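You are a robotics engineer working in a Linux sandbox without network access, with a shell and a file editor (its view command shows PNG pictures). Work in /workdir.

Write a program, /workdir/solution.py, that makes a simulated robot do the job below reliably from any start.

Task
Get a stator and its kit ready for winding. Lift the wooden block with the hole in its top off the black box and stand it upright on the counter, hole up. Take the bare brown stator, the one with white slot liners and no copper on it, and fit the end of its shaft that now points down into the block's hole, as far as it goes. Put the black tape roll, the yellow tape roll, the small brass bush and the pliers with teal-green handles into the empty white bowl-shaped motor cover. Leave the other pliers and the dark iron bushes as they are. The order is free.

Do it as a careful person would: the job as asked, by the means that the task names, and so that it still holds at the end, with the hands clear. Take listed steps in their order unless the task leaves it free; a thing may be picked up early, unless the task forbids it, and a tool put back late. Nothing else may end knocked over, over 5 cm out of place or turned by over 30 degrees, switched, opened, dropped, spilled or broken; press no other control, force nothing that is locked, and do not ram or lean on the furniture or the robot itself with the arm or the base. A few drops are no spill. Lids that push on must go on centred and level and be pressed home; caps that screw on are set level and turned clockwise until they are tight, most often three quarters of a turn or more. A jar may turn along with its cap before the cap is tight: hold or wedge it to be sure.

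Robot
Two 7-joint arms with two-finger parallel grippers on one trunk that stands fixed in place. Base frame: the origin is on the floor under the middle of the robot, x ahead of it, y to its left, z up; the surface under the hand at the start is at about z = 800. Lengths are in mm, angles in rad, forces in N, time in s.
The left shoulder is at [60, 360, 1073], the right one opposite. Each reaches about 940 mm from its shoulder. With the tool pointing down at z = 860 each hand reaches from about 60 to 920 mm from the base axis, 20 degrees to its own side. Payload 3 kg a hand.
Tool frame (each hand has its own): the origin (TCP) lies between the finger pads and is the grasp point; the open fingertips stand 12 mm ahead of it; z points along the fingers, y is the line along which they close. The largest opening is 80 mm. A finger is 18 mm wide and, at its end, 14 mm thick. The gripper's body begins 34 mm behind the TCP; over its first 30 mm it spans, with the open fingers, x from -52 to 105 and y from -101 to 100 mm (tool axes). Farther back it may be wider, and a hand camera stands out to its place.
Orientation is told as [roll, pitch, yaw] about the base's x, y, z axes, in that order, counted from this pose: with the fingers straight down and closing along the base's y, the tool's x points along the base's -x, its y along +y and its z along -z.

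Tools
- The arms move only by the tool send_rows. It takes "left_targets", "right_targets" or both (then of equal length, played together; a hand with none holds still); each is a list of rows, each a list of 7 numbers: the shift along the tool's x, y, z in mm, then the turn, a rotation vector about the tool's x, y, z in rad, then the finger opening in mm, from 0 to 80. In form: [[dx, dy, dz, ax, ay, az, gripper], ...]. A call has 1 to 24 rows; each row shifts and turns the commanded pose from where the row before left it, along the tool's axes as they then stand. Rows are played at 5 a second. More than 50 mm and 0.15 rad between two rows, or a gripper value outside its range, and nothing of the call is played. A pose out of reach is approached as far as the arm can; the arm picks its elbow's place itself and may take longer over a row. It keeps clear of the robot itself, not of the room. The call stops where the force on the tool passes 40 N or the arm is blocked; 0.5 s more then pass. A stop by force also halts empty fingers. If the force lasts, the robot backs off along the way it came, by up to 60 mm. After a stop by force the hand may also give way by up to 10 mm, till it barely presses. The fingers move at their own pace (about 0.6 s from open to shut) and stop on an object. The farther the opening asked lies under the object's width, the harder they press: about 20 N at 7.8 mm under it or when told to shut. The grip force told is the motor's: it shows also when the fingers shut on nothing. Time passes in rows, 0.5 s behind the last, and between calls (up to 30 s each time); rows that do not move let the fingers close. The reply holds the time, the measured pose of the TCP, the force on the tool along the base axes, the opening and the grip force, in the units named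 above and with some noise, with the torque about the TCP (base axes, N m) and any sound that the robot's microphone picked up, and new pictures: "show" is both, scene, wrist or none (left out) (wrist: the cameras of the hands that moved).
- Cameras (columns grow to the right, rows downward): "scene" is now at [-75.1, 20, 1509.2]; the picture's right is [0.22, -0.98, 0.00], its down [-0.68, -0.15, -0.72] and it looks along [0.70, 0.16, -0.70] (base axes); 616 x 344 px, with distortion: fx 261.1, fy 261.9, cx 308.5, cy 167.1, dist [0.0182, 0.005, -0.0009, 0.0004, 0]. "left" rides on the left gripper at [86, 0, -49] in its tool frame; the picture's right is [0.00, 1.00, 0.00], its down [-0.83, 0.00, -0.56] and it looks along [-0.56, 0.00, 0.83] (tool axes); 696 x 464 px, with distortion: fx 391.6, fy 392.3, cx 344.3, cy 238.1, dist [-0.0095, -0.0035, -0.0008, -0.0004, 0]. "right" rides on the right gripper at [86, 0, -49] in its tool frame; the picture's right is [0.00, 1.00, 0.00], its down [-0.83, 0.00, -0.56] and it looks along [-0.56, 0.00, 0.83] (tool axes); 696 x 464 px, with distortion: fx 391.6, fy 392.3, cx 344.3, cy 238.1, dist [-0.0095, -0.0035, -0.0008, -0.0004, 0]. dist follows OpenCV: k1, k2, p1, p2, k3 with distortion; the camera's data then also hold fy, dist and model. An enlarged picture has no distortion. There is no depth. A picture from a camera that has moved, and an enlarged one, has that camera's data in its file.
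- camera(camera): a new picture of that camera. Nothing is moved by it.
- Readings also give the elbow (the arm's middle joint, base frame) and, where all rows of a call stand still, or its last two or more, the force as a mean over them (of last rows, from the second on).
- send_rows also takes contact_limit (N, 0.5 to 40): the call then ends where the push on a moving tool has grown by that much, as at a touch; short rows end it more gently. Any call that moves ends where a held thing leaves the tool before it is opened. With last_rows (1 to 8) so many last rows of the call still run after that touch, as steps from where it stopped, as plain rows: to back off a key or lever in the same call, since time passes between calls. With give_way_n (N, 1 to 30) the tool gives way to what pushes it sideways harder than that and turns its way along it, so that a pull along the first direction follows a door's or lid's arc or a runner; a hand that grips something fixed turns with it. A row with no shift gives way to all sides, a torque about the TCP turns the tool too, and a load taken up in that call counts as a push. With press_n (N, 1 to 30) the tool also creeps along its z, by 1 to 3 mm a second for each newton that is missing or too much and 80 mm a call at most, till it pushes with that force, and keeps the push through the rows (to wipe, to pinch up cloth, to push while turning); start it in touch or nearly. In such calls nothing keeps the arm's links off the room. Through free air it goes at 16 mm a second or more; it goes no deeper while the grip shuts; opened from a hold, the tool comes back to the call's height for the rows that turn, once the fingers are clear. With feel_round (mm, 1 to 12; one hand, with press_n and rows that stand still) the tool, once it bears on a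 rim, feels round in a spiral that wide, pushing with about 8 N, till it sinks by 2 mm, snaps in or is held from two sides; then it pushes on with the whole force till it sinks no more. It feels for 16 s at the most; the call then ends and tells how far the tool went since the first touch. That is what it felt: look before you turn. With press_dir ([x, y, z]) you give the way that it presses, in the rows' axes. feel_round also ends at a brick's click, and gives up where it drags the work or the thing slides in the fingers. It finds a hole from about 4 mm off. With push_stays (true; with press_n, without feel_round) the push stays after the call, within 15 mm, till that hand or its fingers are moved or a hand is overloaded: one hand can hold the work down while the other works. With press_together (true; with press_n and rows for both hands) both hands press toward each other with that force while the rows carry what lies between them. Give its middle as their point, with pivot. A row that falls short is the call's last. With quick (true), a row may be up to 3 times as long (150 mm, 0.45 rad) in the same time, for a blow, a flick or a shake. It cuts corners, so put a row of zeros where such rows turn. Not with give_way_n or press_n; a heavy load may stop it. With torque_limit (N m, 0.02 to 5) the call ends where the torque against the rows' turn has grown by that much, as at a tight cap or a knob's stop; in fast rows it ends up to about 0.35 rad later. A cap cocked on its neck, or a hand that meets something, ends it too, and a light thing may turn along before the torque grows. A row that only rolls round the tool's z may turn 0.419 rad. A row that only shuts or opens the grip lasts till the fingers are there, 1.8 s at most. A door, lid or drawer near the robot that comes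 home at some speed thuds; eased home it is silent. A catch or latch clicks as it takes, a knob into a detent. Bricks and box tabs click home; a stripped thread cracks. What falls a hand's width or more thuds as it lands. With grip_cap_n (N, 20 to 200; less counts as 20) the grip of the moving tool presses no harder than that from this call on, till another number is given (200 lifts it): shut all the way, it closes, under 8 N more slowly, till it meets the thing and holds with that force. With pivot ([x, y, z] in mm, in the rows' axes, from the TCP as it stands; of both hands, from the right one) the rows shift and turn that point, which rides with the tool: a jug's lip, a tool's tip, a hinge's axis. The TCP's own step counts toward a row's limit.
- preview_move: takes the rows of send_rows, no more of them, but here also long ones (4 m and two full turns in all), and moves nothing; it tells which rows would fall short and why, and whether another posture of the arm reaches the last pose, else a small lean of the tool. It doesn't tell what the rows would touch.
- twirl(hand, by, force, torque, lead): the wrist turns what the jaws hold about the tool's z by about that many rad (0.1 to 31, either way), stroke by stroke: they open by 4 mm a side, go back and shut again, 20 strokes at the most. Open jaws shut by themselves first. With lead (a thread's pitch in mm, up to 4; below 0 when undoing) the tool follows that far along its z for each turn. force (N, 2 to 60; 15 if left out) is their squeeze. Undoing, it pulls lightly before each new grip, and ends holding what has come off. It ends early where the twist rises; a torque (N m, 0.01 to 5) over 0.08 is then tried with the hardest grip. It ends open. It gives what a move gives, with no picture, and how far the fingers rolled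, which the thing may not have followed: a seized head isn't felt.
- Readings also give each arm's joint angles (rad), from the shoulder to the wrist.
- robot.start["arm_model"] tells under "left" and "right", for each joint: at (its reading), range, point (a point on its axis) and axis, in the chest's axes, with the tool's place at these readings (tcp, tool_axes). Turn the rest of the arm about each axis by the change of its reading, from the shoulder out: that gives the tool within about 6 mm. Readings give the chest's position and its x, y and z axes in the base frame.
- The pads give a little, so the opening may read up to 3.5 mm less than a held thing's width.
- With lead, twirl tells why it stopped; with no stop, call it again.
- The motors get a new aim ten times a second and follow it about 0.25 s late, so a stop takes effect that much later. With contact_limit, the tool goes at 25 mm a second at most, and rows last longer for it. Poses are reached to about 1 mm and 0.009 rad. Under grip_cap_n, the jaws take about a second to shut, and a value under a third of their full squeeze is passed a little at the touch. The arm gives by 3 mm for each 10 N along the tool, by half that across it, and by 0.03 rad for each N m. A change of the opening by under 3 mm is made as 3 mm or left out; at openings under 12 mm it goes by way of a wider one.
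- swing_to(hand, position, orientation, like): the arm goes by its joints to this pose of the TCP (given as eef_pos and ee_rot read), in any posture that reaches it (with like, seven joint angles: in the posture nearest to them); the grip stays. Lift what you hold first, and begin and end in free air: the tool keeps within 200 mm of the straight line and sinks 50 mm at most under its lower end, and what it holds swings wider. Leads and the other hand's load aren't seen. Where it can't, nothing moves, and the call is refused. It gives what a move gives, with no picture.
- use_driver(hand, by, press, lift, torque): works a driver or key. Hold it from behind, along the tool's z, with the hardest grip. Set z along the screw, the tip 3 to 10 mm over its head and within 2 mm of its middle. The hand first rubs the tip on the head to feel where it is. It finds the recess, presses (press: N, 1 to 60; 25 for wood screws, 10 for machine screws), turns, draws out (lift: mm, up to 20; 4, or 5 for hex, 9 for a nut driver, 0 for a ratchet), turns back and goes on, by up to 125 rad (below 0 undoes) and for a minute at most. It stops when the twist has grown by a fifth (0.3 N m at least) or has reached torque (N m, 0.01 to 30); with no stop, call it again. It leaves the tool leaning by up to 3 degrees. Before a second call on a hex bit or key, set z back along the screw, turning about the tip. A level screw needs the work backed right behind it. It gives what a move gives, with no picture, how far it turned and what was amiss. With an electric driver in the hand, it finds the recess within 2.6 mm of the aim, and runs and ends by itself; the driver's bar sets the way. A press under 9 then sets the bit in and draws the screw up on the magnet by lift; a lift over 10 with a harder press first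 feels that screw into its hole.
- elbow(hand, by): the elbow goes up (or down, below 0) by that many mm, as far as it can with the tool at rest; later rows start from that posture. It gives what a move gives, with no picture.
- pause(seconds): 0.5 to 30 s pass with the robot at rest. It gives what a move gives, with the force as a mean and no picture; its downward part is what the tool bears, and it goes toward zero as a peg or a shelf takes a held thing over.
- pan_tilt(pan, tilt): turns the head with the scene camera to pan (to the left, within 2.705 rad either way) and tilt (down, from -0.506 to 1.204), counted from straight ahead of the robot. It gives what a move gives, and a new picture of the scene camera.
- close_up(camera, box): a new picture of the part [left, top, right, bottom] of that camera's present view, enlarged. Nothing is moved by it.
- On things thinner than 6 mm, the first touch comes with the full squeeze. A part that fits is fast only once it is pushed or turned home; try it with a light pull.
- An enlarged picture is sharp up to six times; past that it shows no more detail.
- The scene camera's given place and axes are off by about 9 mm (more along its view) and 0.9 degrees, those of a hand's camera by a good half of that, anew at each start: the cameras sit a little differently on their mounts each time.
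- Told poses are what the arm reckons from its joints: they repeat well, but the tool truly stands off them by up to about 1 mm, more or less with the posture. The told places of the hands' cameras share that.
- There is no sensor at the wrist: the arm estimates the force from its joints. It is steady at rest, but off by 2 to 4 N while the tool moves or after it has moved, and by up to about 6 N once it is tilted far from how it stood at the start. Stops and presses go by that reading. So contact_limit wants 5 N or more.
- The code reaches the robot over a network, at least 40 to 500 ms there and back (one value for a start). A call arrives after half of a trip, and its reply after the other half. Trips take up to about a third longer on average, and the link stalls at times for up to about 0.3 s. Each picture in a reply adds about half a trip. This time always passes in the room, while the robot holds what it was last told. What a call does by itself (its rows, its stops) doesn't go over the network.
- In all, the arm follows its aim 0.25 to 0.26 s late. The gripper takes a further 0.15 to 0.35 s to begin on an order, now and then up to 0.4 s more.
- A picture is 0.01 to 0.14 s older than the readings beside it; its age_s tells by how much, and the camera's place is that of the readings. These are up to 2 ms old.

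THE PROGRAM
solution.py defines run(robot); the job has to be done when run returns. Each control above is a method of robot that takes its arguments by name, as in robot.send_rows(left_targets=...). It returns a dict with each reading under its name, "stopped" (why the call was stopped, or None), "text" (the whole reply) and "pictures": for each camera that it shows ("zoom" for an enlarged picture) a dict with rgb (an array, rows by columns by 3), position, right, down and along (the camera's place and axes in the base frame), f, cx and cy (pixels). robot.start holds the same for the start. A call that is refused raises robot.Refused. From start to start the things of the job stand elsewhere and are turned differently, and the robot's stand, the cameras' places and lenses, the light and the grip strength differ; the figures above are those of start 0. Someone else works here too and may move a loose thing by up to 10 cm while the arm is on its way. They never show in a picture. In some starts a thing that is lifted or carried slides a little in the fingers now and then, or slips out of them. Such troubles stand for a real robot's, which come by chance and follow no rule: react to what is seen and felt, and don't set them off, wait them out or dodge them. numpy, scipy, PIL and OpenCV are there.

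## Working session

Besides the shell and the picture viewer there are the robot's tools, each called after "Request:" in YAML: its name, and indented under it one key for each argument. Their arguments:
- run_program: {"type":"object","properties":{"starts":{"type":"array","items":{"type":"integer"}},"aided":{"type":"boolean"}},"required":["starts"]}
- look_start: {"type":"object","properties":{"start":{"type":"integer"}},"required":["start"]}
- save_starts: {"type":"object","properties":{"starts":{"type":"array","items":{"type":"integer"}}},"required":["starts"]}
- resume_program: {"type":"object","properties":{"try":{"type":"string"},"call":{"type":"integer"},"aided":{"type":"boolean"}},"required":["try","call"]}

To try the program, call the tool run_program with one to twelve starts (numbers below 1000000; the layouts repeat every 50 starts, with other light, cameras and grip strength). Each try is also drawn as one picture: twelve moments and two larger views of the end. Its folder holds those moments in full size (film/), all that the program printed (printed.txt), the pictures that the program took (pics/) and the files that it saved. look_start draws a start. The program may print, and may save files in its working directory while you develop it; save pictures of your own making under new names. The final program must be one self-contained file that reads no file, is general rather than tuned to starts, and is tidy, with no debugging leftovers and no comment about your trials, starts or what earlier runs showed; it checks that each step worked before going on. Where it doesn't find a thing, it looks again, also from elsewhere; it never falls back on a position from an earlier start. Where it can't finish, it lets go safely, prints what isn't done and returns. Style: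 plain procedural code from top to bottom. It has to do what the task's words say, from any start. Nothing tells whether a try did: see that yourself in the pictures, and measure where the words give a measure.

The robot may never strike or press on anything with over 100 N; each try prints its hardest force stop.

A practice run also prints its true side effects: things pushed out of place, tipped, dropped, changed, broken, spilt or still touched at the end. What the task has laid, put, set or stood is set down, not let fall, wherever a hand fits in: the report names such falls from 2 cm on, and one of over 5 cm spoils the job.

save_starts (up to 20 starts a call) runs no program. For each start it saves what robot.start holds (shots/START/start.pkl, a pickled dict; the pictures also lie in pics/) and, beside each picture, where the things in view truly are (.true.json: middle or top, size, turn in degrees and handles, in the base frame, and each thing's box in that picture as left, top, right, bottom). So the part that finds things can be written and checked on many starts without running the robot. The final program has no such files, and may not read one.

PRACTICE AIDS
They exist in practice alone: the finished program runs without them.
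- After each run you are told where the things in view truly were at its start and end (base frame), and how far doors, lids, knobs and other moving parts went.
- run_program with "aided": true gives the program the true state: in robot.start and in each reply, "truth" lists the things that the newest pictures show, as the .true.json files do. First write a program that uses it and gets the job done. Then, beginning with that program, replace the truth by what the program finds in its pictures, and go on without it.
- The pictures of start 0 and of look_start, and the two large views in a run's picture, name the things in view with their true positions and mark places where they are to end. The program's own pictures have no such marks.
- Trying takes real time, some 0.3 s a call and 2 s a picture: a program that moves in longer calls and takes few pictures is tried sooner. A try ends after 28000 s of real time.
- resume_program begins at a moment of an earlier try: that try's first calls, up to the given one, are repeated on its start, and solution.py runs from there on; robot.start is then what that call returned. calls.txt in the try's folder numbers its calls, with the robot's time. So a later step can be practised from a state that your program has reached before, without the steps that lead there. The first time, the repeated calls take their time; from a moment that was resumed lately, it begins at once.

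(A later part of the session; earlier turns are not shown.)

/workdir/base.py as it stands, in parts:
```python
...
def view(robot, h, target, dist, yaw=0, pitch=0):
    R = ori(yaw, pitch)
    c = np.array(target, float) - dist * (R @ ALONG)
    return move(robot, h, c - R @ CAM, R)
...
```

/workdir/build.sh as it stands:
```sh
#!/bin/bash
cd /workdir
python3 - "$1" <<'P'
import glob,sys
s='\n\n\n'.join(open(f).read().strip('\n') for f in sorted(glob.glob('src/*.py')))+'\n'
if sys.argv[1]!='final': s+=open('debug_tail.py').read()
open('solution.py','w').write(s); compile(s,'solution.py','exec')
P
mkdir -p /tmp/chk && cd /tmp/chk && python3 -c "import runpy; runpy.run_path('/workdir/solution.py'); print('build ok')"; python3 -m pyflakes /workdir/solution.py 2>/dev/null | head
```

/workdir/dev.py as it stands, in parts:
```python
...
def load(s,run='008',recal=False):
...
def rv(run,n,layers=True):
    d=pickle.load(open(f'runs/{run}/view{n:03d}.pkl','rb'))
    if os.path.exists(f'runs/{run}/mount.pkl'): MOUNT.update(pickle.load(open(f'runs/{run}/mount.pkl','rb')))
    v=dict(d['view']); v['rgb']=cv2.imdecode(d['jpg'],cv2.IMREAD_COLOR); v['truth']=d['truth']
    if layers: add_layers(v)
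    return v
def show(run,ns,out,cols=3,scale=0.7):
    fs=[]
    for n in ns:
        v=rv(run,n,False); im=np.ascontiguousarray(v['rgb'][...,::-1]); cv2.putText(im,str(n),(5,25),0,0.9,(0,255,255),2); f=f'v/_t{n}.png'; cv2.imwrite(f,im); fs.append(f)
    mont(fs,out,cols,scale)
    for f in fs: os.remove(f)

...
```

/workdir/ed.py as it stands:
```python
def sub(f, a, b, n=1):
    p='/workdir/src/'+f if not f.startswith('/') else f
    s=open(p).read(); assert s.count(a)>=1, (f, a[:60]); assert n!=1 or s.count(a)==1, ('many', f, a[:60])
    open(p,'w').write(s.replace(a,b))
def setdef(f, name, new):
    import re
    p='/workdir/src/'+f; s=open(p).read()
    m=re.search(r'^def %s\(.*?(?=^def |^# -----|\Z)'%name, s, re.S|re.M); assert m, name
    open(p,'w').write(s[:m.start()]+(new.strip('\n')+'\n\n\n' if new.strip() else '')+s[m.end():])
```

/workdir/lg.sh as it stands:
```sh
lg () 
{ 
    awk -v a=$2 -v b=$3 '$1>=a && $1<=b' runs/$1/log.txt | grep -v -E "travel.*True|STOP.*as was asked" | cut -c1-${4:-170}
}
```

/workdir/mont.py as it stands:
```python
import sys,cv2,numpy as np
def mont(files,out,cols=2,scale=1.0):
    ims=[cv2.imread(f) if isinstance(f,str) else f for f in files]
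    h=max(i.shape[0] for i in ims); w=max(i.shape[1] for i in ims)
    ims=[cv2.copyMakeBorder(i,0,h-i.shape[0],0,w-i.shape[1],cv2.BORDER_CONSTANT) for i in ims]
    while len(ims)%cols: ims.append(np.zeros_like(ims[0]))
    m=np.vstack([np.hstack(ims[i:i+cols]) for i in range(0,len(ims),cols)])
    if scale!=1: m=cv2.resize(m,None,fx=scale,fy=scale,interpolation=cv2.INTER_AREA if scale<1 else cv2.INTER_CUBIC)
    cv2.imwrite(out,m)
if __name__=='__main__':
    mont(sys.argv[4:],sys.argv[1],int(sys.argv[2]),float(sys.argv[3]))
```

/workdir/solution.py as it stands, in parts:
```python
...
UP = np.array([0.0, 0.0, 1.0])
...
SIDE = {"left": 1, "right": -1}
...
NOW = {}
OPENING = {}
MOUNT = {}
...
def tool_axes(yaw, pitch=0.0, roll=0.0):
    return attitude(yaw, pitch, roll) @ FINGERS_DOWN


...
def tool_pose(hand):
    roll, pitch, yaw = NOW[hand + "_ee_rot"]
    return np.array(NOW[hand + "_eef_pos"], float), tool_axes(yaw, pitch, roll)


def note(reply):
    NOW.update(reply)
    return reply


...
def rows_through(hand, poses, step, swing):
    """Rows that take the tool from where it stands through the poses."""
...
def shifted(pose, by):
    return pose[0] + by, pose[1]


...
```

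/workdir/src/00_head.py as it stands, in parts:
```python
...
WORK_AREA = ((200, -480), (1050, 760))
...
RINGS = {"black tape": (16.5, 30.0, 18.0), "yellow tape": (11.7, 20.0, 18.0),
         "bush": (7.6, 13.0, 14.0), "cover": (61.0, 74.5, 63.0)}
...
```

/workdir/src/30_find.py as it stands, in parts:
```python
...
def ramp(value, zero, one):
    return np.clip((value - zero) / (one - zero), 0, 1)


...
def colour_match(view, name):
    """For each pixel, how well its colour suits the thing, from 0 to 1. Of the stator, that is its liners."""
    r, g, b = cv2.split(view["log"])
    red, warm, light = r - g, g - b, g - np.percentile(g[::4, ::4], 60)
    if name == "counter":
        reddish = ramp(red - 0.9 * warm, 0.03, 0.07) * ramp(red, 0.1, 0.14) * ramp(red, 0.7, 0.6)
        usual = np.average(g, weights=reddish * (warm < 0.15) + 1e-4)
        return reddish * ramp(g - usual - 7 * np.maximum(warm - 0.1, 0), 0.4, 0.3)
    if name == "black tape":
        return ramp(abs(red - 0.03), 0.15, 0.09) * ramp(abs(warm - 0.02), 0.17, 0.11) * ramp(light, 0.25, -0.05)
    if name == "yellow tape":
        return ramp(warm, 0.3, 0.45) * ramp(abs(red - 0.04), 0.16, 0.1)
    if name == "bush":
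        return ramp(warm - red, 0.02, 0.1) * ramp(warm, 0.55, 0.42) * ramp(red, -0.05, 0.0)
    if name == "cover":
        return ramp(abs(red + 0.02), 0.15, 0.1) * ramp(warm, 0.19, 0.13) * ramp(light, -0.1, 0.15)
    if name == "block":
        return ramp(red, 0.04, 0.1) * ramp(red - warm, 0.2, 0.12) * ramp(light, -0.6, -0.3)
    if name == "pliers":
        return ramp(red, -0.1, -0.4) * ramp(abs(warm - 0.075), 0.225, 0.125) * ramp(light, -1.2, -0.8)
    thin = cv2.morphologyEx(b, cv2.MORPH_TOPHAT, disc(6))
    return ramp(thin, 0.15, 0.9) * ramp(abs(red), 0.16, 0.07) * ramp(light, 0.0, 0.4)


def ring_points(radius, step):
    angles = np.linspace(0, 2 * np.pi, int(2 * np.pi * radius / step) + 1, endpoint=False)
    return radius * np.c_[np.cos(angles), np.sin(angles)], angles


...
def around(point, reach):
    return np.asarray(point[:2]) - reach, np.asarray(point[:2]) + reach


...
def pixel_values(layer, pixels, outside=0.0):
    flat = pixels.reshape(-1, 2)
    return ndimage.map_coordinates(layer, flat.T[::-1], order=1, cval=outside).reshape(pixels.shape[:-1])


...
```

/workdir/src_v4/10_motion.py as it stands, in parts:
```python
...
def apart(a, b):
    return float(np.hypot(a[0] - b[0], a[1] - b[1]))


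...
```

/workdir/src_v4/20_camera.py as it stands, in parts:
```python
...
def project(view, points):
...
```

View /workdir/v/s.png

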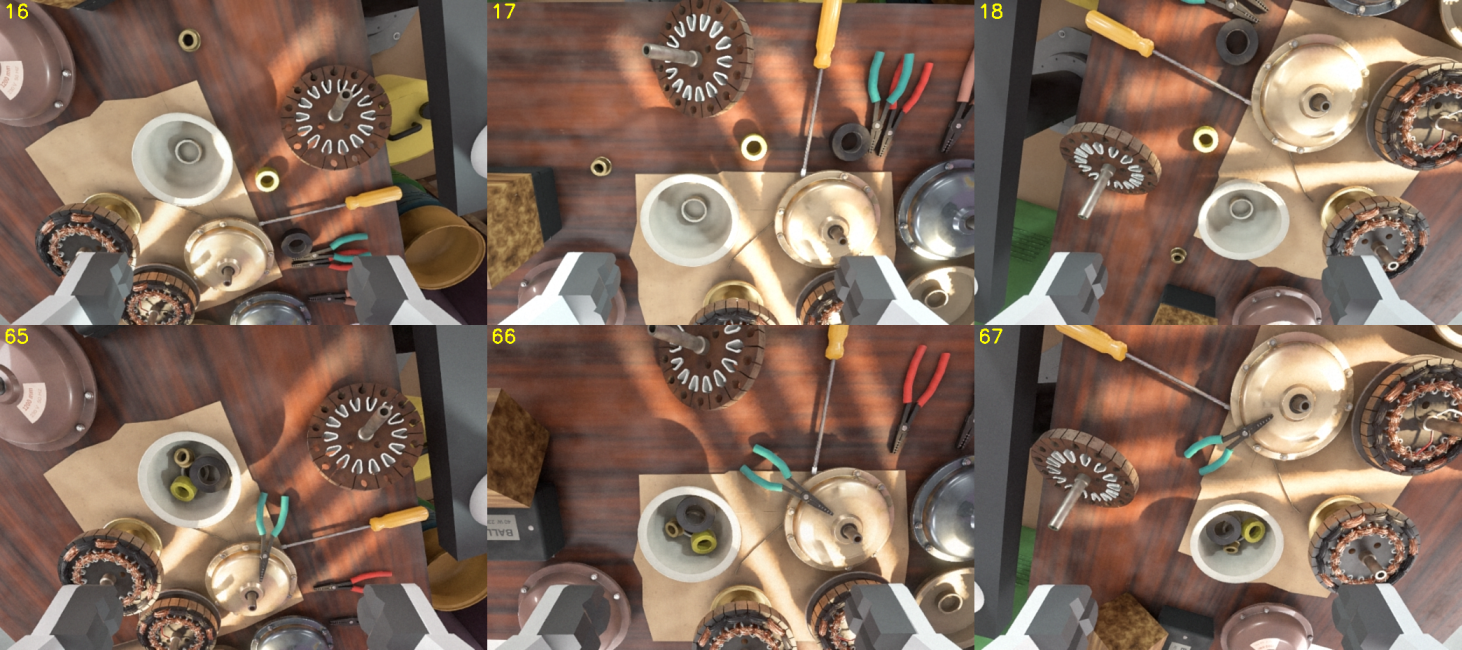

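```bash
cd /workdir && cat > t13.py <<'P'
exec(open('dev.py').read())
TN={'black tape': 'insulating tape roll', 'yellow tape': 'yellow tape roll', 'bush': 'brass shaft bush'}
for n in (16,17,18):
    v=rv('018_start20',n)
    pts=np.array([517,230,818.])+np.c_[ring_points(16,8)[0],np.zeros(13)]
    px=project(v,pts).astype(int)
    print(n, np.exp(np.percentile(v['log'][::4,::4,1],60))-8,[tuple(int(c) for c in v['rgb'][y,x]) for x,y in px[::2]])
# survey scores in all recent runs
import re
for name in ('yellow tape','black tape','bush','cover','pliers','block','stator'):
    out=[]
    for d in sorted(glob.glob('runs/01[3-8]_start*')):
        for l in open(d+'/log.txt'):
            if 'find [[view1,view13],'+name in l:
                m=re.search(r'score=([\d.]+)',l); out.append((float(m.group(1)) if m else 0,d.split('start')[1]))
    out=sorted(set(out)); print(name,out[:8],'median',out[len(out)//2][0])
P
python3 t13.py; ls shots | tr '\n' ' '; python3 - <<'P'
import sys; sys.path.insert(0,'/workdir')
from mont import mont
import glob
fs=[glob.glob(f'/workdir/shots/{s}/pics/*left.png')[0] for s in range(40)]
mont(fs,'/workdir/v/s.png',8,0.28)
P
```

```text
16 96.881645 [(251, 251, 229), (251, 252, 224), (254, 250, 204), (252, 253, 218), (251, 253, 235), (255, 255, 223), (251, 249, 210)]
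17 109.33865 [(255, 255, 252), (255, 255, 244), (254, 253, 215), (252, 251, 236), (254, 255, 253), (255, 253, 238), (253, 252, 238)]
18 108.761826 [(255, 255, 238), (255, 254, 233), (255, 254, 207), (253, 252, 212), (252, 252, 237), (255, 255, 233), (254, 253, 225)]
yellow tape [(0.46, '11'), (0.56, '34'), (0.59, '18'), (0.59, '37'), (0.6, '8'), (0.61, '3'), (0.62, '6'), (0.67, '16')] median 0.71
black tape [(0.3, '35'), (0.34, '19'), (0.35, '4'), (0.36, '22'), (0.36, '37'), (0.37, '0'), (0.38, '12'), (0.38, '26')] median 0.41
bush [(0.43, '8'), (0.45, '34'), (0.47, '18'), (0.48, '37'), (0.5, '0'), (0.5, '31'), (0.53, '25'), (0.53, '5')] median 0.59
cover [(0.3, '30'), (0.33, '34'), (0.34, '8'), (0.35, '18'), (0.35, '37'), (0.36, '2'), (0.36, '25'), (0.36, '32')] median 0.4
pliers [(0.82, '35'), (0.83, '19'), (0.84, '22'), (0.86, '12'), (0.86, '30'), (0.87, '26'), (0.88, '20'), (0.88, '32')] median 0.91
block [(0.42, '5'), (0.49, '1'), (0.49, '31'), (0.49, '32'), (0.5, '34'), (0.5, '8'), (0.51, '36'), (0.52, '0')] median 0.57
stator [(0.29, '11'), (0.29, '7'), (0.3, '0'), (0.3, '12'), (0.3, '19'), (0.3, '29'), (0.3, '31'), (0.3, '5')] median 0.32
0 1 10 11 12 13 14 15 16 17 18 19 2 20 21 22 23 24 25 26 27 28 29 3 30 31 32 33 34 35 36 37 38 39 4 5 6 7 8 9 
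```

View /workdir/v/s.png

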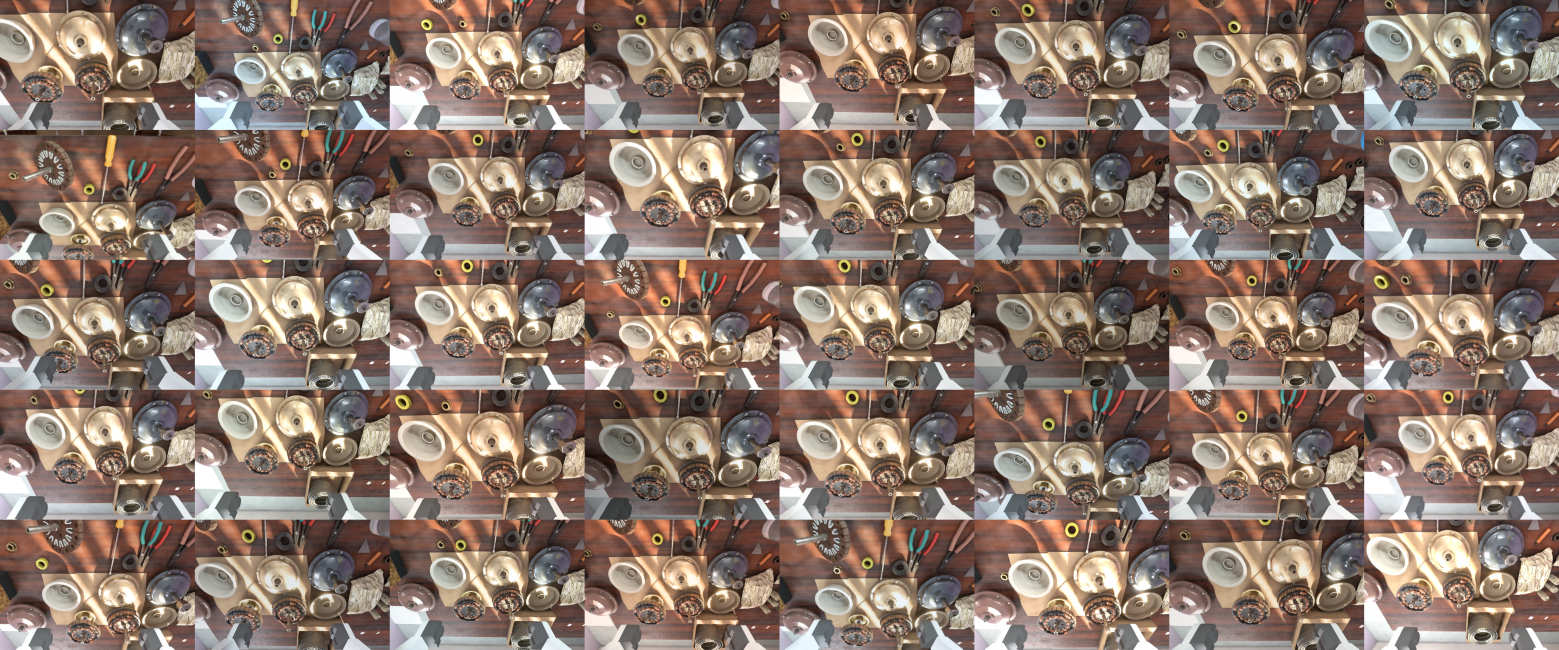

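```bash
cd /workdir && cat > t14.py <<'P'
exec(open('dev.py').read())
TN={'black tape': 'insulating tape roll', 'yellow tape': 'yellow tape roll', 'bush': 'brass shaft bush'}
D={k:[] for k in TN}
for d in sorted(glob.glob('runs/01[5-8]_start*')):
    run=d[5:]
    for f in sorted(glob.glob(d+'/view*.pkl')):
        n=int(f[-7:-4])
        try: v=rv(run,n)
        except Exception: continue
        r,g,b=cv2.split(v['log']); ref=np.percentile(g[::4,::4],60)
        for name,tn in TN.items():
            for t in v['truth'] or []:
                if t['name']==tn and t.get('tilt')==0 and t['centre'][2]<813:
                    i,o,h=RINGS[name]
                    p=ring_points((i+o)/2,2*np.pi*(i+o)/2/11.5)[0]
                    pts=np.array(t['centre'],float)+np.c_[p,np.full(len(p),h/2)]
                    px=project(v,pts)
                    if (pixel_values(v['room'],px)>0.99).all():
                        R,G,B=(pixel_values(l,px) for l in (r,g,b))
                        D[name].append((run,n,t['centre'],np.c_[R-G,G-B,G-ref,np.exp(G)-8]))
pickle.dump(D,open('v/cols.pkl','wb'))
ims=[]
for name in TN:
    A=np.vstack([x[3] for x in D[name]]); row=[]
    for k in (0,1):
        H=np.histogram2d(A[:,k],A[:,2],bins=(150,250),range=((-0.3,1.2),(-1.25,1.25)))[0]
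        im=cv2.resize((255-np.clip(np.log1p(H)*70,0,255)).astype(np.uint8)[::-1],None,fx=2,fy=2,interpolation=0); im=cv2.cvtColor(im,8)
        for q in np.arange(-1,1.01,0.5): x=int((q+1.25)*200); cv2.line(im,(x,0),(x,300),(255,200,200)); cv2.putText(im,str(q),(x,295),0,0.4,(0,0,200))
        for q in np.arange(-0.2,1.2,0.2): y=int((1.2-q)*200); cv2.line(im,(0,y),(500,y),(255,200,200)); cv2.putText(im,'%.1f'%q,(0,y),0,0.4,(0,0,200))
        cv2.putText(im,name+(' red',' warm')[k]+' vs light',(60,15),0,0.5,(0,0,0)); row.append(im)
    ims.append(np.vstack(row))
cv2.imwrite('v/s.png',np.hstack(ims))
for name in TN:
    s=sorted(D[name],key=lambda x:-np.median(x[3][:,2]))[:6]
    print(name,len(D[name]),[(x[0],x[1],x[2][:2],np.median(x[3],0).round(2).tolist()) for x in s])
P
python3 t14.py
```

```text
black tape 529 [('018_start20', 42, [585.0, 241.0], [0.029999999329447746, 0.05999999865889549, 0.10000000149011612, 182.4600067138672]), ('016_start27', 20, [507.0, 331.0], [0.029999999329447746, -0.009999999776482582, 0.09000000357627869, 88.04000091552734]), ('016_start18', 19, [457.0, 331.0], [0.009999999776482582, -0.009999999776482582, 0.09000000357627869, 119.69999694824219]), ('018_start20', 32, [507.0, 381.0], [0.009999999776482582, -0.009999999776482582, 0.07999999821186066, 122.23999786376953]), ('017_start34', 19, [507.0, 331.0], [-0.009999999776482582, -0.009999999776482582, 0.07999999821186066, 117.22000122070312]), ('018_start38', 29, [429.0, 317.0], [0.019999999552965164, -0.0, 0.029999999329447746, 106.4000015258789])]
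yellow tape 633 [('015_start17', 46, [503.0, 157.0], [0.019999999552965164, 0.18000000715255737, 0.9399999976158142, 249.22000122070312]), ('015_start17', 49, [503.0, 157.0], [0.0, 0.17000000178813934, 0.9200000166893005, 253.75999450683594]), ('018_start20', 47, [517.0, 230.0], [0.0, 0.12999999523162842, 0.9100000262260437, 242.6199951171875]), ('018_start20', 16, [517.0, 230.0], [0.0, 0.12999999523162842, 0.9100000262260437, 251.25999450683594]), ('015_start17', 51, [503.0, 157.0], [0.029999999329447746, 0.17000000178813934, 0.8999999761581421, 233.52999877929688]), ('018_start20', 67, [517.0, 230.0], [0.0, 0.12999999523162842, 0.8999999761581421, 224.64999389648438])]
bush 695 [('016_start25', 14, [551.0, -51.0], [0.0, 0.10000000149011612, 0.8999999761581421, 249.44000244140625]), ('018_start2', 46, [524.0, 157.0], [0.0, 0.15000000596046448, 0.7400000095367432, 253.77000427246094]), ('017_start37', 12, [603.0, -52.0], [0.029999999329447746, 0.05000000074505806, 0.6499999761581421, 221.38999938964844]), ('017_start37', 4, [603.0, -52.0], [0.07999999821186066, 0.2199999988079071, 0.6299999952316284, 199.39999389648438]), ('015_start12', 23, [515.0, 195.0], [0.10000000149011612, 0.30000001192092896, 0.6299999952316284, 206.63999938964844]), ('016_start18', 26, [461.0, 98.0], [0.11999999731779099, 0.28999999165534973, 0.6000000238418579, 187.41000366210938])]
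```

View /workdir/v/s.png

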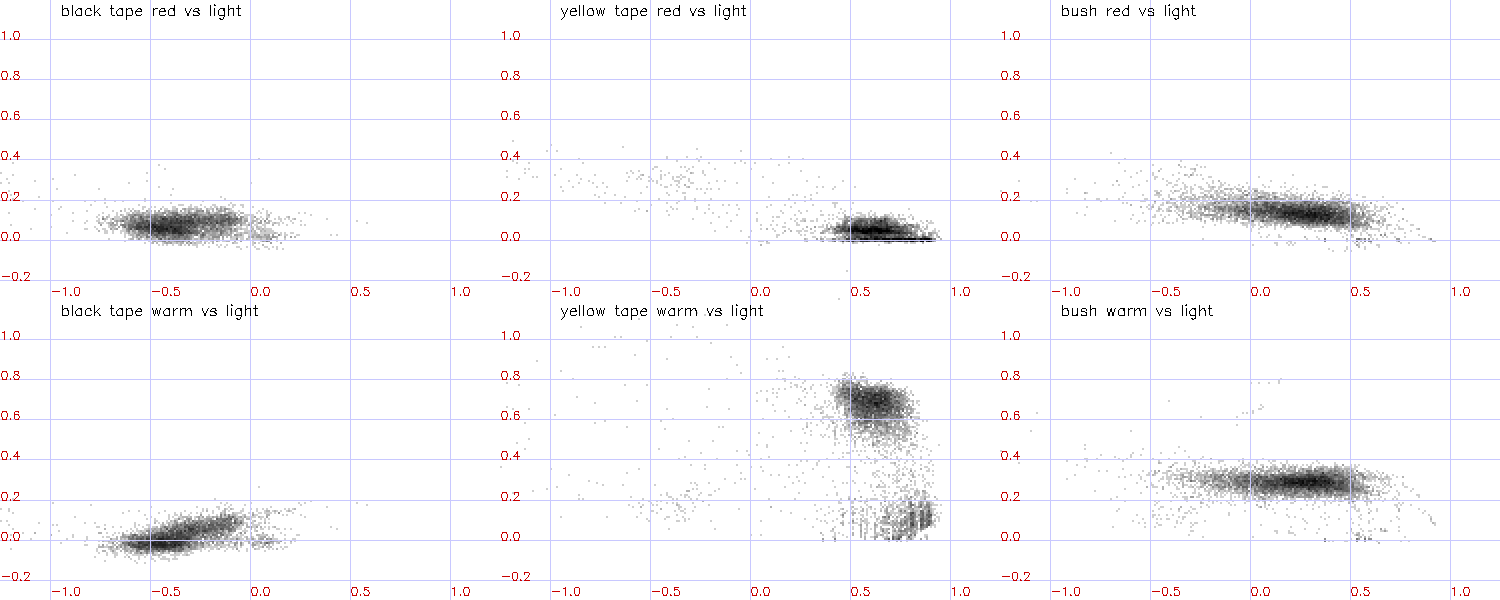

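```bash
cd /workdir && source lg.sh; lg 018_start0 468 533 150 | grep find; lg 018_start2 316 372 150| grep find; lg 018_start38 356 420 150| grep find; lg 018_start39 349 416 150| grep find; python3 - <<'P'
exec(open('/workdir/dev.py').read())
import re
ims=[]
for s in (0,2,39):
    run=f'018_start{s}'
    L=open(f'runs/{run}/log.txt').read(); m=re.search(r'DROP block.*?find \[\[view(\d+)',L,re.S); n=int(m.group(1))
    show(run,[n,n+1,n+2],'v/s.png',3,0.6); ims.append(cv2.imread('v/s.png'))
cv2.imwrite('v/s.png',np.vstack(ims))
P
```

```text
484 find [[view75,view77],block] -> None TRUE [524.0, -228.0, 876.0] -90.0 38
532 find [[view78,view89],block] -> {score=0.26 at=[878.5,473.5,900.0] yaw=1.58} TRUE [524.0, -228.0, 876.0] -90.0 38
329 find [[view56,view58],block] -> None TRUE [507.0, -225.0, 877.0] -90.0 42
371 find [[view59,view70],block] -> None TRUE [507.0, -225.0, 877.0] -90.0 42
371 find [[view48,view50],block] -> None TRUE [470.0, -228.0, 876.0] -90.0 36
419 find [[view51,view62],block] -> None TRUE [470.0, -228.0, 876.0] -90.0 36
365 find [[view51,view53],block] -> None TRUE [495.0, -225.0, 875.0] -90.0 35
415 find [[view54,view65],block] -> None TRUE [495.0, -225.0, 875.0] -90.0 35
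```

View /workdir/v/s.png

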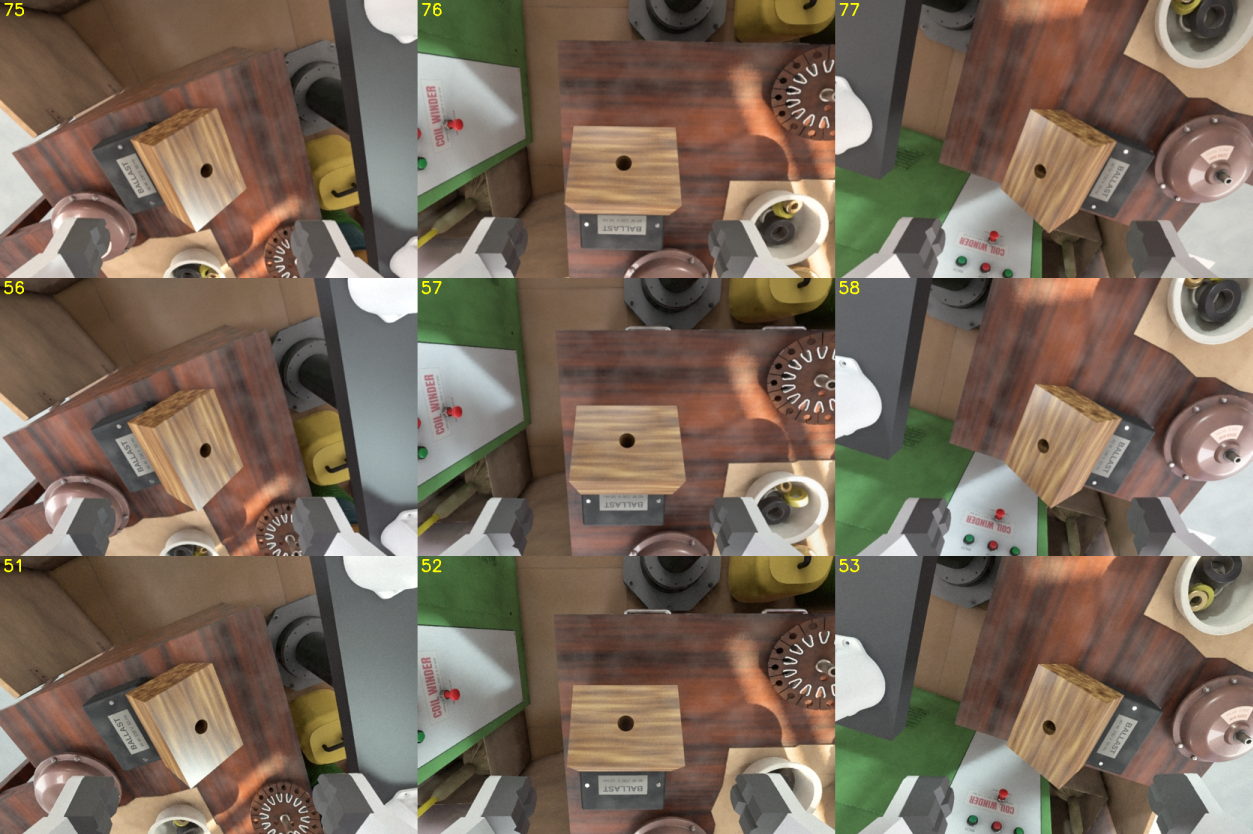

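```bash
cd /workdir && awk '$1>=775 && $1<=794' runs/018_start20/log.txt | cut -c1-220; echo; grep -h "travel.*False" runs/01[5-8]_*/log.txt | grep -v "gap 0.0" | wc -l;  grep  -B1 "travel.*False" runs/01[5-8]_*/log.txt | grep -v "gap 0.0" | grep -v "^--" | cut -c1-230 | head -20; grep -h STOP runs/01[5-8]_*/log.txt | sed 's/.*hand): //; s/[0-9.]\+/N/g' | cut -c1-50 | sort | uniq -c
```

```text
775 set_fingers [left,28.3] -> 28.3 [604.2,204.8,917.3] F[-0.50,-2.60,1.20] gap 28.3
778 find [[view150],cover] -> {score=0.32 at=[645.0,156.5,863.0]} TRUE [645.0, 157.0, 807.0] 10.0 None
780 travel [left,[[552.2,84.2,1175.3],rpy[0.00,0.19,1.20]]] -> False [666.4,168.7,998.4] F[-2.00,-1.90,2.60] gap 80.0
781 travel [left,[[544.5,187.8,1164.8],rpy[0.00,0.34,0.00]]] -> False [664.7,168.8,1005.4] F[-2.40,-2.20,1.90] gap 80.0
782 travel [left,[[552.2,291.4,1175.3],rpy[0.00,0.19,-1.20]]] -> False [663.2,169.6,1015.4] F[-3.20,-2.00,2.50] gap 80.0
782 find [[view151,view153],pliers] -> {score=0.70 at=[592.9,189.7,845.4] yaw=-0.39 pitch=-0.50 roll=0.16 spread=0.08} TRUE [632.0, 164.0, 852.0] -26.0 20
782 lies_in_cover [left,pliers,[592.4,187.8,883.4]] -> False 
782 put_away [pliers] -> False 
782 plan_grasp [pliers] -> [13.0,left,0.00,0.00,-1] 
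793 travel [left,[[585.9,166.9,972.3],rpy[0.00,-0.50,-0.35]]] -> True [585.2,166.5,972.1] F[-2.40,0.90,-0.80] gap 80.0
793 find_again [view154,pliers] -> {score=0.48 at=[603.6,196.7,844.8] yaw=-0.77 pitch=-0.46 roll=0.15 spread=0.08} TRUE [632.0, 164.0, 852.0] -26.0 20

4
runs/016_start19/log.txt-222   STOP right stopped in row 5 (right hand): the held thing left the tool; the commanded pose is now the [443.6,122.3,954.4] [2.8, 1.5, 0.4]
runs/016_start19/log.txt-240 plan_grasp [stator] -> [0.00,right,1.83,0.00,0] 
runs/016_start19/log.txt:250 travel [right,[[410.4,261.5,1016.1],rpy[0.03,0.54,1.84]]] -> False [409.5,176.6,1051.0] F[-0.20,0.80,1.60] gap 80.0
runs/016_start22/log.txt-149   STOP left stopped in row 7 (left hand): the held thing left the tool; the commanded pose is now the  [537.1,-74.6,846.2] [0.6, 0.4, -0.3]
runs/016_start22/log.txt-212   STOP right stopped in row 6 (right hand): the held thing left the tool; the commanded pose is now the [622.7,-231.9,1021.5] [-2.2, -1.8, 0.5]
runs/016_start22/log.txt-296   STOP left stopped in row 6 (left hand): the held thing left the tool; the commanded pose is now the  [455.8,352.9,868.7] [-1.2, 2.1, -0.8]
runs/016_start22/log.txt-331   STOP left stopped in row 7 (left hand): the held thing left the tool; the commanded pose is now the  [455.6,345.6,887.8] [0.9, 2.8, -1.8]
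runs/016_start8/log.txt-93   STOP left stopped in row 5 (left hand): the held thing left the tool; the commanded pose is now the  [690.0,211.3,876.4] [1.1, -0.7, 0.3]
runs/016_start8/log.txt-248   STOP right stopped in row 23 (right hand): the held thing left the tool; the commanded pose is now th [628.6,-103.8,941.3] [-1.4, -0.8, -1.2]
runs/018_start20/log.txt-778 find [[view150],cover] -> {score=0.32 at=[645.0,156.5,863.0]} TRUE [645.0, 157.0, 807.0] 10.0 None
runs/018_start20/log.txt:780 travel [left,[[552.2,84.2,1175.3],rpy[0.00,0.19,1.20]]] -> False [666.4,168.7,998.4] F[-2.00,-1.90,2.60] gap 80.0
runs/018_start20/log.txt:781 travel [left,[[544.5,187.8,1164.8],rpy[0.00,0.34,0.00]]] -> False [664.7,168.8,1005.4] F[-2.40,-2.20,1.90] gap 80.0
runs/018_start20/log.txt:782 travel [left,[[552.2,291.4,1175.3],rpy[0.00,0.19,-1.20]]] -> False [663.2,169.6,1015.4] F[-3.20,-2.00,2.50] gap 80.0
    425 the force on the tool changed by as much as was as
     12 the force on the tool passed its limit at N N (the
      8 the held thing left the tool; the commanded pose i
```

```bash
cd /workdir && ./build.sh final && cat >> solution.py <<'P'

def run(robot):
    note(robot.start)
    for hand in SIDE: OPENING[hand], MOUNT[hand] = 80.0, np.zeros(6)
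    print([(j['range']) for j in robot.start.get('arm_model',{}).get('left',{}).get('joints',[])])
    print(NOW['left_joint angles'], NOW['left_eef_pos'], NOW['left_ee_rot'])
    goal = np.array([552.2,84.2,1175.3]), tool_axes(1.2,0.19)
    rows = rows_through('left',[shifted(tool_pose('left'),0*UP),goal],32,0.125)
    print(robot.preview_move(left_targets=rows[:24])['text'][:900])
    r = note(robot.send_rows(left_targets=rows[:24])); print(r['text'][:1200]); print([k for k in r])
    try:
        r = note(robot.swing_to(hand='left', position=[float(v) for v in goal[0]], orientation=[0,0.19,1.2])); print(r['text'][:700])
    except robot.Refused as e: print('refused', e)
P
echo ok
```

```text
build ok
ok
```

Request:
resume_program:
  try: "018_start20"
  call: 452

```text
start 20: the program ran to its end; ended at 783 s after 3 calls; force stops 7, the hardest at 50 N; side effects: none; picture: runs/019_start20/film.png
truly, at the start (base frame, mm): wooden stator stand middle [610.0, -180.0, 905.0], turned -90.0 degrees; bare stator middle [392.0, 140.0, 866.0], turned -82.0 degrees; stator stand hole top [610.0, -180.0, 924.0], turned -90.0 degrees; insulating tape roll middle [507.0, 381.0, 809.0], turned -90.0 degrees; spare cover top [622.0, 134.0, 807.0], turned -4.0 degrees; yellow tape roll middle [490.0, 260.0, 809.0], turned -90.0 degrees; brass shaft bush middle [552.0, -19.0, 807.0], turned 20.0 degrees; teal nose pliers middle [450.0, 415.0, 808.0], turned -5.0 degrees; brown fan motor shaft middle [799.0, -85.0, 895.0], turned to 0.0 degrees (shut 0.0, open 360.0); gold fan motor shaft middle [635.0, 352.0, 879.0], turned to 0.0 degrees (shut 0.0, open 360.0); black ballast box middle [610.0, -180.0, 827.0], turned -90.0 degrees; slate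 fan motor shaft middle [618.0, 555.0, 920.0], turned to 0.0 degrees (shut 0.0, open 360.0); bottle cap middle [447.0, 697.0, 1093.0], turned -30.0 degrees; brown fan motor middle [799.0, -85.0, 842.0], turned -90.0 degrees; gold fan motor middle [635.0, 352.0, 833.0], turned -70.0 degrees; teal nose pliers handle middle [433.0, 438.0, 816.0], turned to 1.0 degrees (shut 0.0, open 34.0)
truly, at the end (base frame, mm): wooden stator stand middle [450.0, -178.0, 850.0], turned -90.0 degrees; bare stator middle [451.0, -178.0, 931.0], turned 143.0 degrees; stator stand hole top [450.0, -178.0, 869.0], turned -90.0 degrees; insulating tape roll middle [666.0, 158.0, 825.0], turned 118.0 degrees; spare cover top [645.0, 157.0, 807.0], turned 10.0 degrees; yellow tape roll middle [517.0, 230.0, 809.0], turned -97.0 degrees; brass shaft bush middle [640.0, 122.0, 814.0], turned -104.0 degrees; teal nose pliers middle [632.0, 164.0, 852.0], turned -26.0 degrees; teal nose pliers handle middle [625.0, 191.0, 860.0], turned to -0.0 degrees (shut 0.0, open 34.0); spare motor cover middle [645.0, 157.0, 833.0], turned 10.0 degrees; wound stator middle [807.0, 201.0, 879.0], turned -80.0 degrees; gold fan motor shaft middle [636.0, 352.0, 879.0], turned to -0.0 degrees (shut 0.0, open 360.0); brown fan motor shaft middle [799.0, -85.0, 895.0], turned to 0.0 degrees (shut 0.0, open 360.0); threading wire middle [694.0, 229.0, 805.0], turned -90.0 degrees; black ballast box middle [609.0, -180.0, 827.0], turned -90.0 degrees; gold fan motor middle [636.0, 352.0, 833.0], turned -70.0 degrees
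truly, parts that move: brown fan motor shaft turns from 0 (shut) to 360 (open) degrees: 0 at the start, 0 to 0 on the way, 0 at the end; gold fan motor shaft turns from 0 (shut) to 360 (open) degrees: 0 at the start, 0 to 0 on the way, -0 at the end; slate fan motor shaft turns from 0 (shut) to 360 (open) degrees: 0 at the start, 0 to 0 on the way, 0 at the end; teal nose pliers handle turns from 0 (shut) to 34 (open) degrees: 1 at the start, 0 to 1 on the way, -0 at the end; red nose pliers handle turns from 0 (shut) to 34 (open) degrees: 2 at the start, 2 to 2 on the way, 2 at the end; capacitor drawer slides from 0 (shut) to 300 (open) mm: 0 at the start, 0 to 0 on the way, 0 at the end; bearing drawer slides from 0 (shut) to 300 (open) mm: 0 at the start, 0 to 0 on the way, 0 at the end; tool drawer slides from 0 (shut) to 300 (open) mm: 0 at the start, 0 to 0 on the way, 0 at the end
[]
[0.36, 1.122, -0.017, 0.469, -0.131, 2.271, -0.222] [667.0, 168.4, 998.1] [0.0, 0.735, -0.52]
every row is in reach
time_s: 782.2
left_eef_pos: [554.9, 83.5, 1174.5]
left_ee_rot: [0.008, 0.192, 1.199]
left_contact_force: [0.1, 0.2, -0.7]
left_wrist_torque: [-0.07, 0.3, -0.15]
left_finger_gap: 80.0
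left_grasp_force: 0.0
left_joint angles: [0.536, 0.003, -0.089, 1.805, 0.199, 1.332, 1.599]
left_elbow: [136.0, 324.1, 1389.1]
right_eef_pos: [400.4, -429.6, 1239.8]
right_ee_rot: [0.0, -0.004, 0.003]
right_contact_force: [-0.5, -0.3, 0.2]
right_wrist_torque: [0.06, -0.12, 0.04]
right_finger_gap: 45.6
right_grasp_force: 0.1
right_joint angles: [-1.094, -0.84, 0.562, 2.227, 0.412, 1.66, -0.661]
right_elbow: [13.0, -172.1, 1336.2]
left joints allow a turn about the tool's z of: [5.236, -0.349]
chest position: [0.3, -0.1, 1073.1]
chest axes: [[1.0, 0.0, -0.0002], [0.0, 1.0, 0.0], [0.0002, 0.0, 1.0]]
head pan, tilt: [-0.038, 0.998]
stops so far: 7, the hardest at 50 N
['stopped', 'text', 'time_s', 'left_eef_pos', 'left_ee_rot', 'left_contact_force', 'left_wrist_torque', 'left_finger_gap', 'left_grasp_force', 'left_joint angles', 'left_elbow', 'right_eef_pos', 'right_ee_rot', 'right_contact_force', 'right_wrist_torque', 'right_finger_gap', 'right_grasp_force', 'right_joint angles', 'right_elbow', "left joints allow a turn about the tool's z of", 'chest position', 'chest axes', 'head pan, tilt', 'stops so far', 'pictures']
time_s: 783.0
left_eef_pos: [552.5, 84.5, 1174.8]
left_ee_rot: [-0.002, 0.189, 1.197]
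left_contact_force: [0.6, -0.2, -0.5]
left_wrist_torque: [-0.02, 0.17, -0.16]
left_finger_gap: 80.0
left_grasp_force: 0.1
left_joint angles: [0.536, -0.009, -0.087, 1.822, 0.194, 1.318, 1.599]
left_elbow: [131.9, 325.9, 1390.1]
right_eef_pos: [400.2, -429.6, 1240.0]
right_ee_rot: [0.0, -0.004, 0.003]
right_contact_force: [0.6, 0.7, 1.4]
right_wrist_torque: [-0.08, -0.01, 0.09]
right_finger_gap: 45.6
right_grasp_force: 0.1
right_joint angles: [-1.094, -0.84, 0.562, 2.227, 0.412, 1.66, -0.661]
right_elbow: [13.0, -172.1, 1336.2]
chest position: [0.1, -0.1, 1073.1]
chest axes: [[1.0, 0.0, 0.0], [0.0, 1.0, 0.0]
```

```bash
cd /workdir && python3 - <<'P'
from ed import *
sub('30_find.py','''    if name == "black tape":
        return ramp(abs(red - 0.03), 0.15, 0.09) * ramp(abs(warm - 0.02), 0.17, 0.11) * ramp(light, 0.25, -0.05)
    if name == "yellow tape":
        return ramp(warm, 0.3, 0.45) * ramp(abs(red - 0.04), 0.16, 0.1)
    if name == "bush":
        return ramp(warm - red, 0.02, 0.1) * ramp(warm, 0.55, 0.42) * ramp(red, -0.05, 0.0)
''','''    # Sunlight makes dark things warmer, and washes the colour out of light ones.
    sun, glare = ramp(light, -0.4, 0.3), 0.8 * ramp(np.exp(g), 230, 250)
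    if name == "black tape":
        grey = ramp(abs(red - 0.05), 0.15, 0.09) * ramp(abs(warm - 0.02 - 0.07 * sun), 0.17, 0.11)
        return grey * ramp(light, 0.6, 0.3)
    if name == "yellow tape":
        return np.maximum(ramp(warm, 0.3, 0.45) * ramp(abs(red - 0.04), 0.16, 0.1), glare)
    if name == "bush":
        return np.maximum(ramp(warm - red, 0.02, 0.1) * ramp(red, -0.05, 0.0), glare) * ramp(warm, 0.55, 0.42)
''')
sub('30_find.py','''        return ramp(red, 0.04, 0.1) * ramp(red - warm, 0.2, 0.12) * ramp(light, -0.6, -0.3)
''','''        return np.maximum(ramp(red, 0.04, 0.1) * ramp(red - warm, 0.2, 0.12) * ramp(light, -0.6, -0.3), glare)
''')
P
cat > t15.py <<'P'
# true and best false scores of the rings over the whole counter, in the survey's views
exec(open('dev.py').read())
TN={'black tape': 'insulating tape roll', 'yellow tape': 'yellow tape roll', 'bush': 'brass shaft bush','cover':'spare cover','block':'wooden stator stand'}
pk=peak
for run in sys.argv[1:]:
    run,_,rng=run.partition(':'); a,b=map(int,rng.split('-')) if rng else (1,13)
    V=[rv(run,n) for n in range(a,b+1)]; T={t['name']:t.get('centre',t.get('top')) for v in V for t in v['truth']}
    out=[]
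    for name,tn in TN.items():
        f=find_block if name=='block' else find_ring
        if tn not in T: continue
        peak=pk; t=f(V,name,around(T[tn],10))
        peak=lambda s,g: pk(s*(np.hypot(g[...,0]-T[tn][0],g[...,1]-T[tn][1])>(60 if name in('cover','block') else 25)),g)
        w=f(V,name,WORK_AREA)
        out.append('%s %.2f/%.0f false %.2f@%d,%d'%(name[:5],t['score'],apart(t['at'],T[tn]),w['score'],*w['at'][:2]))
    print(run[4:],' | '.join(out),flush=True)
P
(python3 t15.py 016_start8 016_start11 016_start18 016_start19 016_start22 017_start28 017_start30 018_start20:19-30 018_start20:16-18 > v/a.txt & python3 t15.py 017_start31 017_start32 017_start34 017_start35 017_start37 018_start0 018_start2 018_start38:65-67 018_start0:78-89 > v/b.txt; wait); cat v/a.txt v/b.txt
```

```text
start8 black 0.44/0 false 0.31@839,70 | yello 0.69/1 false 0.05@853,355 | bush 0.57/0 false 0.04@972,509 | cover 0.39/0 false 0.10@800,502 | block 0.56/0 false 0.16@350,24
start11 black 0.44/0 false 0.39@589,71 | yello 0.58/0 false 0.06@658,178 | bush 0.61/1 false 0.11@473,82 | cover 0.45/0 false 0.08@684,646 | block 0.54/2 false 0.13@598,-276
start18 black 0.42/1 false 0.31@590,71 | yello 0.59/1 false 0.05@658,180 | bush 0.47/1 false 0.04@747,536 | cover 0.35/1 false 0.08@685,646 | block 0.63/1 false 0.12@597,-277
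start19 black 0.40/0 false 0.37@689,71 | yello 0.73/0 false 0.04@755,180 | bush 0.64/1 false 0.03@839,531 | cover 0.41/0 false 0.07@969,-193 | block 0.58/2 false 0.17@701,-281
start22 black 0.40/0 false 0.31@689,68 | yello 0.67/1 false 0.04@1023,546 | bush 0.59/0 false 0.04@856,526 | cover 0.37/2 false 0.07@655,487 | block 0.57/1 false 0.12@697,-286
start28 black 0.41/0 false 0.34@576,134 | yello 0.71/0 false 0.04@659,231 | bush 0.55/0 false 0.02@636,722 | cover 0.40/1 false 0.07@822,-316 | block 0.57/0 false 0.15@672,512
start30 black 0.44/1 false 0.35@689,70 | yello 0.71/0 false 0.06@755,176 | bush 0.56/1 false 0.03@541,206 | cover 0.30/2 false 0.07@669,295 | block 0.59/1 false 0.15@769,473
start20 black 0.41/1 false 0.34@621,134 | yello 0.42/0 false 0.05@707,228 | bush 0.54/0 false 0.16@514,233 | cover 0.36/1 false 0.10@690,677 | block 0.59/1 false 0.10@901,438
start20 black 0.45/0 false 0.37@621,134 | yello 0.49/1 false 0.08@693,564 | bush 0.63/1 false 0.18@513,231 | cover 0.47/0 false 0.16@608,529 | block 0.13/53 false 0.15@724,499
start31 black 0.41/1 false 0.37@639,120 | yello 0.69/1 false 0.05@971,608 | bush 0.50/1 false 0.03@715,681 | cover 0.45/1 false 0.08@604,533 | block 0.49/2 false 0.19@715,513
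start32 black 0.43/1 false 0.32@689,71 | yello 0.70/1 false 0.05@757,178 | bush 0.56/1 false 0.04@839,528 | cover 0.36/0 false 0.08@650,502 | block 0.49/0 false 0.13@707,-286
start34 black 0.43/1 false 0.30@639,70 | yello 0.56/0 false 0.06@706,180 | bush 0.45/0 false 0.08@803,535 | cover 0.33/0 false 0.08@712,612 | block 0.50/1 false 0.12@650,-280
start35 black 0.36/0 false 0.33@689,71 | yello 0.73/1 false 0.06@756,179 | bush 0.59/2 false 0.03@840,531 | cover 0.42/1 false 0.07@942,-228 | block 0.54/2 false 0.13@767,472
start37 black 0.39/1 false 0.34@589,68 | yello 0.59/1 false 0.05@655,177 | bush 0.48/2 false 0.04@739,526 | cover 0.35/2 false 0.07@816,-358 | block 0.61/1 false 0.12@596,-278
start0 black 0.41/0 false 0.35@639,71 | yello 0.68/0 false 0.06@972,555 | bush 0.50/1 false 0.04@806,527 | cover 0.40/1 false 0.08@697,640 | block 0.52/2 false 0.18@648,-277
start2 black 0.43/1 false 0.34@639,69 | yello 0.70/0 false 0.08@978,563 | bush 0.55/1 false 0.04@791,529 | cover 0.36/1 false 0.07@154,230 | block 0.60/1 false 0.15@649,-279
start38 black 0.24/5 false 0.13@620,85 | yello 0.34/4 false 0.06@633,507 | bush 0.19/5 false 0.04@749,532 | cover 0.48/2 false 0.15@558,465 | block 0.08/68 false 0.15@681,440
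start0 black 0.18/10 false 0.15@435,651 | yello 0.08/2 false 0.06@709,179 | bush 0.01/11 false 0.03@796,536 | cover 0.46/1 false 0.08@901,-215 | block 0.10/29 false 0.07@736,510
```

```bash
cd /workdir && cat > t16.py <<'P'
exec(open('dev.py').read())
A=[]
for d in sorted(glob.glob('runs/01[67]_start*')):
    for n in range(1,14):
        v=rv(d[5:],n); r,g,b=cv2.split(v['log']); ref=np.percentile(g[::4,::4],60)
        for t in v['truth']:
            if t['name']=='spare cover':
                p=ring_points(23,12)[0]; pts=np.array([*t['top'][:2],818.])+np.c_[p,np.zeros(len(p))]; px=project(v,pts)
                if (pixel_values(v['room'],px)>0.99).all():
                    R,G,B=(pixel_values(l,px) for l in (r,g,b)); A.append(np.c_[R-G,G-B,G-ref])
A=np.vstack(A); print(np.percentile(A,[2,10,25,50,75,90,98],axis=0).T)
B=np.vstack([x[3] for x in pickle.load(open('v/cols.pkl','rb'))['black tape']])[:,:3]
print(np.percentile(B[(B[:,2]>0)&(B[:,1]>0.08)],[10,50,90],axis=0).T)
S=B[B[:,2]<-0.35]+[0.05,0.17,0.55]
def f(X,k,a,b,q):
    red,warm,light=X.T; sun=ramp(light,-0.4,0.3)
    return (ramp(abs(red - 0.05), 0.15, 0.09) * ramp(abs(warm - 0.02 - 0.07 * sun), 0.17, 0.11)*ramp(light-k*np.maximum(warm+red-q,0),a,b)).mean()
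for k,a,b,q in ((0,.6,.3,0),(0,.25,-.05,0),(2,.25,-.05,.1),(2,.2,-.1,.1),(3,.2,-.1,.12),(3,.2,-.1,.15),(2,.2,-.1,.15)):
    print(k,a,b,q,'cover %.2f tape %.2f sunlit %.2f'%(f(A,k,a,b,q),f(B,k,a,b,q),f(S,k,a,b,q)))
P
python3 t16.py; source lg.sh; lg 018_start0 344 420 170 | grep -E "find|feel|fingers"
```

```text
[[-0.01  0.01  0.02  0.05  0.07  0.1   0.14]
 [ 0.04  0.06  0.08  0.1   0.12  0.15  0.2 ]
 [-0.25 -0.12 -0.01  0.1   0.22  0.31  0.41]]
[[0.08 0.1  0.13]
 [0.09 0.13 0.16]
 [0.02 0.09 0.23]]
0 0.6 0.3 0 cover 0.95 tape 0.98 sunlit 0.81
0 0.25 -0.05 0 cover 0.47 tape 0.96 sunlit 0.45
2 0.25 -0.05 0.1 cover 0.62 tape 0.97 sunlit 0.80
2 0.2 -0.1 0.1 cover 0.54 tape 0.96 sunlit 0.79
3 0.2 -0.1 0.12 cover 0.53 tape 0.96 sunlit 0.80
3 0.2 -0.1 0.15 cover 0.47 tape 0.96 sunlit 0.78
2 0.2 -0.1 0.15 cover 0.45 tape 0.96 sunlit 0.74
356 find [[view56,view58],bush] -> {score=0.34 at=[525.4,27.9,814.0]} TRUE [528.0, 27.0, 807.0] 155.0 180
362 find [[view59],bush] -> {score=0.27 at=[532.4,27.9,814.0]} TRUE [528.0, 27.0, 807.0] 155.0 180
362 find_again [view59,bush] -> {score=0.27 at=[532.4,27.9,814.0]} TRUE [528.0, 27.0, 807.0] 155.0 180
364 find [[view60],bush] -> None TRUE [528.0, 27.0, 807.0] 155.0 180
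364 find_again [view60,bush] -> None TRUE [528.0, 27.0, 807.0] 155.0 180
382 find [[view61,view63],bush] -> {score=0.35 at=[528.9,25.9,814.0]} TRUE [528.0, 27.0, 807.0] 155.0 180
387 find [[view64],bush] -> {score=0.26 at=[532.9,27.9,814.0]} TRUE [528.0, 27.0, 807.0] 155.0 180
387 find_again [view64,bush] -> {score=0.26 at=[532.9,27.9,814.0]} TRUE [528.0, 27.0, 807.0] 155.0 180
389 find [[view65],bush] -> None TRUE [528.0, 27.0, 807.0] 155.0 180
389 find_again [view65,bush] -> None TRUE [528.0, 27.0, 807.0] 155.0 180
408 find [[view66,view68],bush] -> {score=0.34 at=[525.4,27.4,814.0]} TRUE [528.0, 27.0, 807.0] 155.0 180
413 find [[view69],bush] -> {score=0.25 at=[532.4,27.4,814.0]} TRUE [528.0, 27.0, 807.0] 155.0 180
413 find_again [view69,bush] -> {score=0.25 at=[532.4,27.4,814.0]} TRUE [528.0, 27.0, 807.0] 155.0 180
415 find [[view70],bush] -> None TRUE [528.0, 27.0, 807.0] 155.0 180
415 find_again [view70,bush] -> None TRUE [528.0, 27.0, 807.0] 155.0 180
419 feel_to [left,[[528.9,27.4,816.1],rpy[0.00,0.30,-3.14]],7] -> 0.59 [529.2,27.9,816.2] F[0.20,-0.90,1.80] gap 45.8
```

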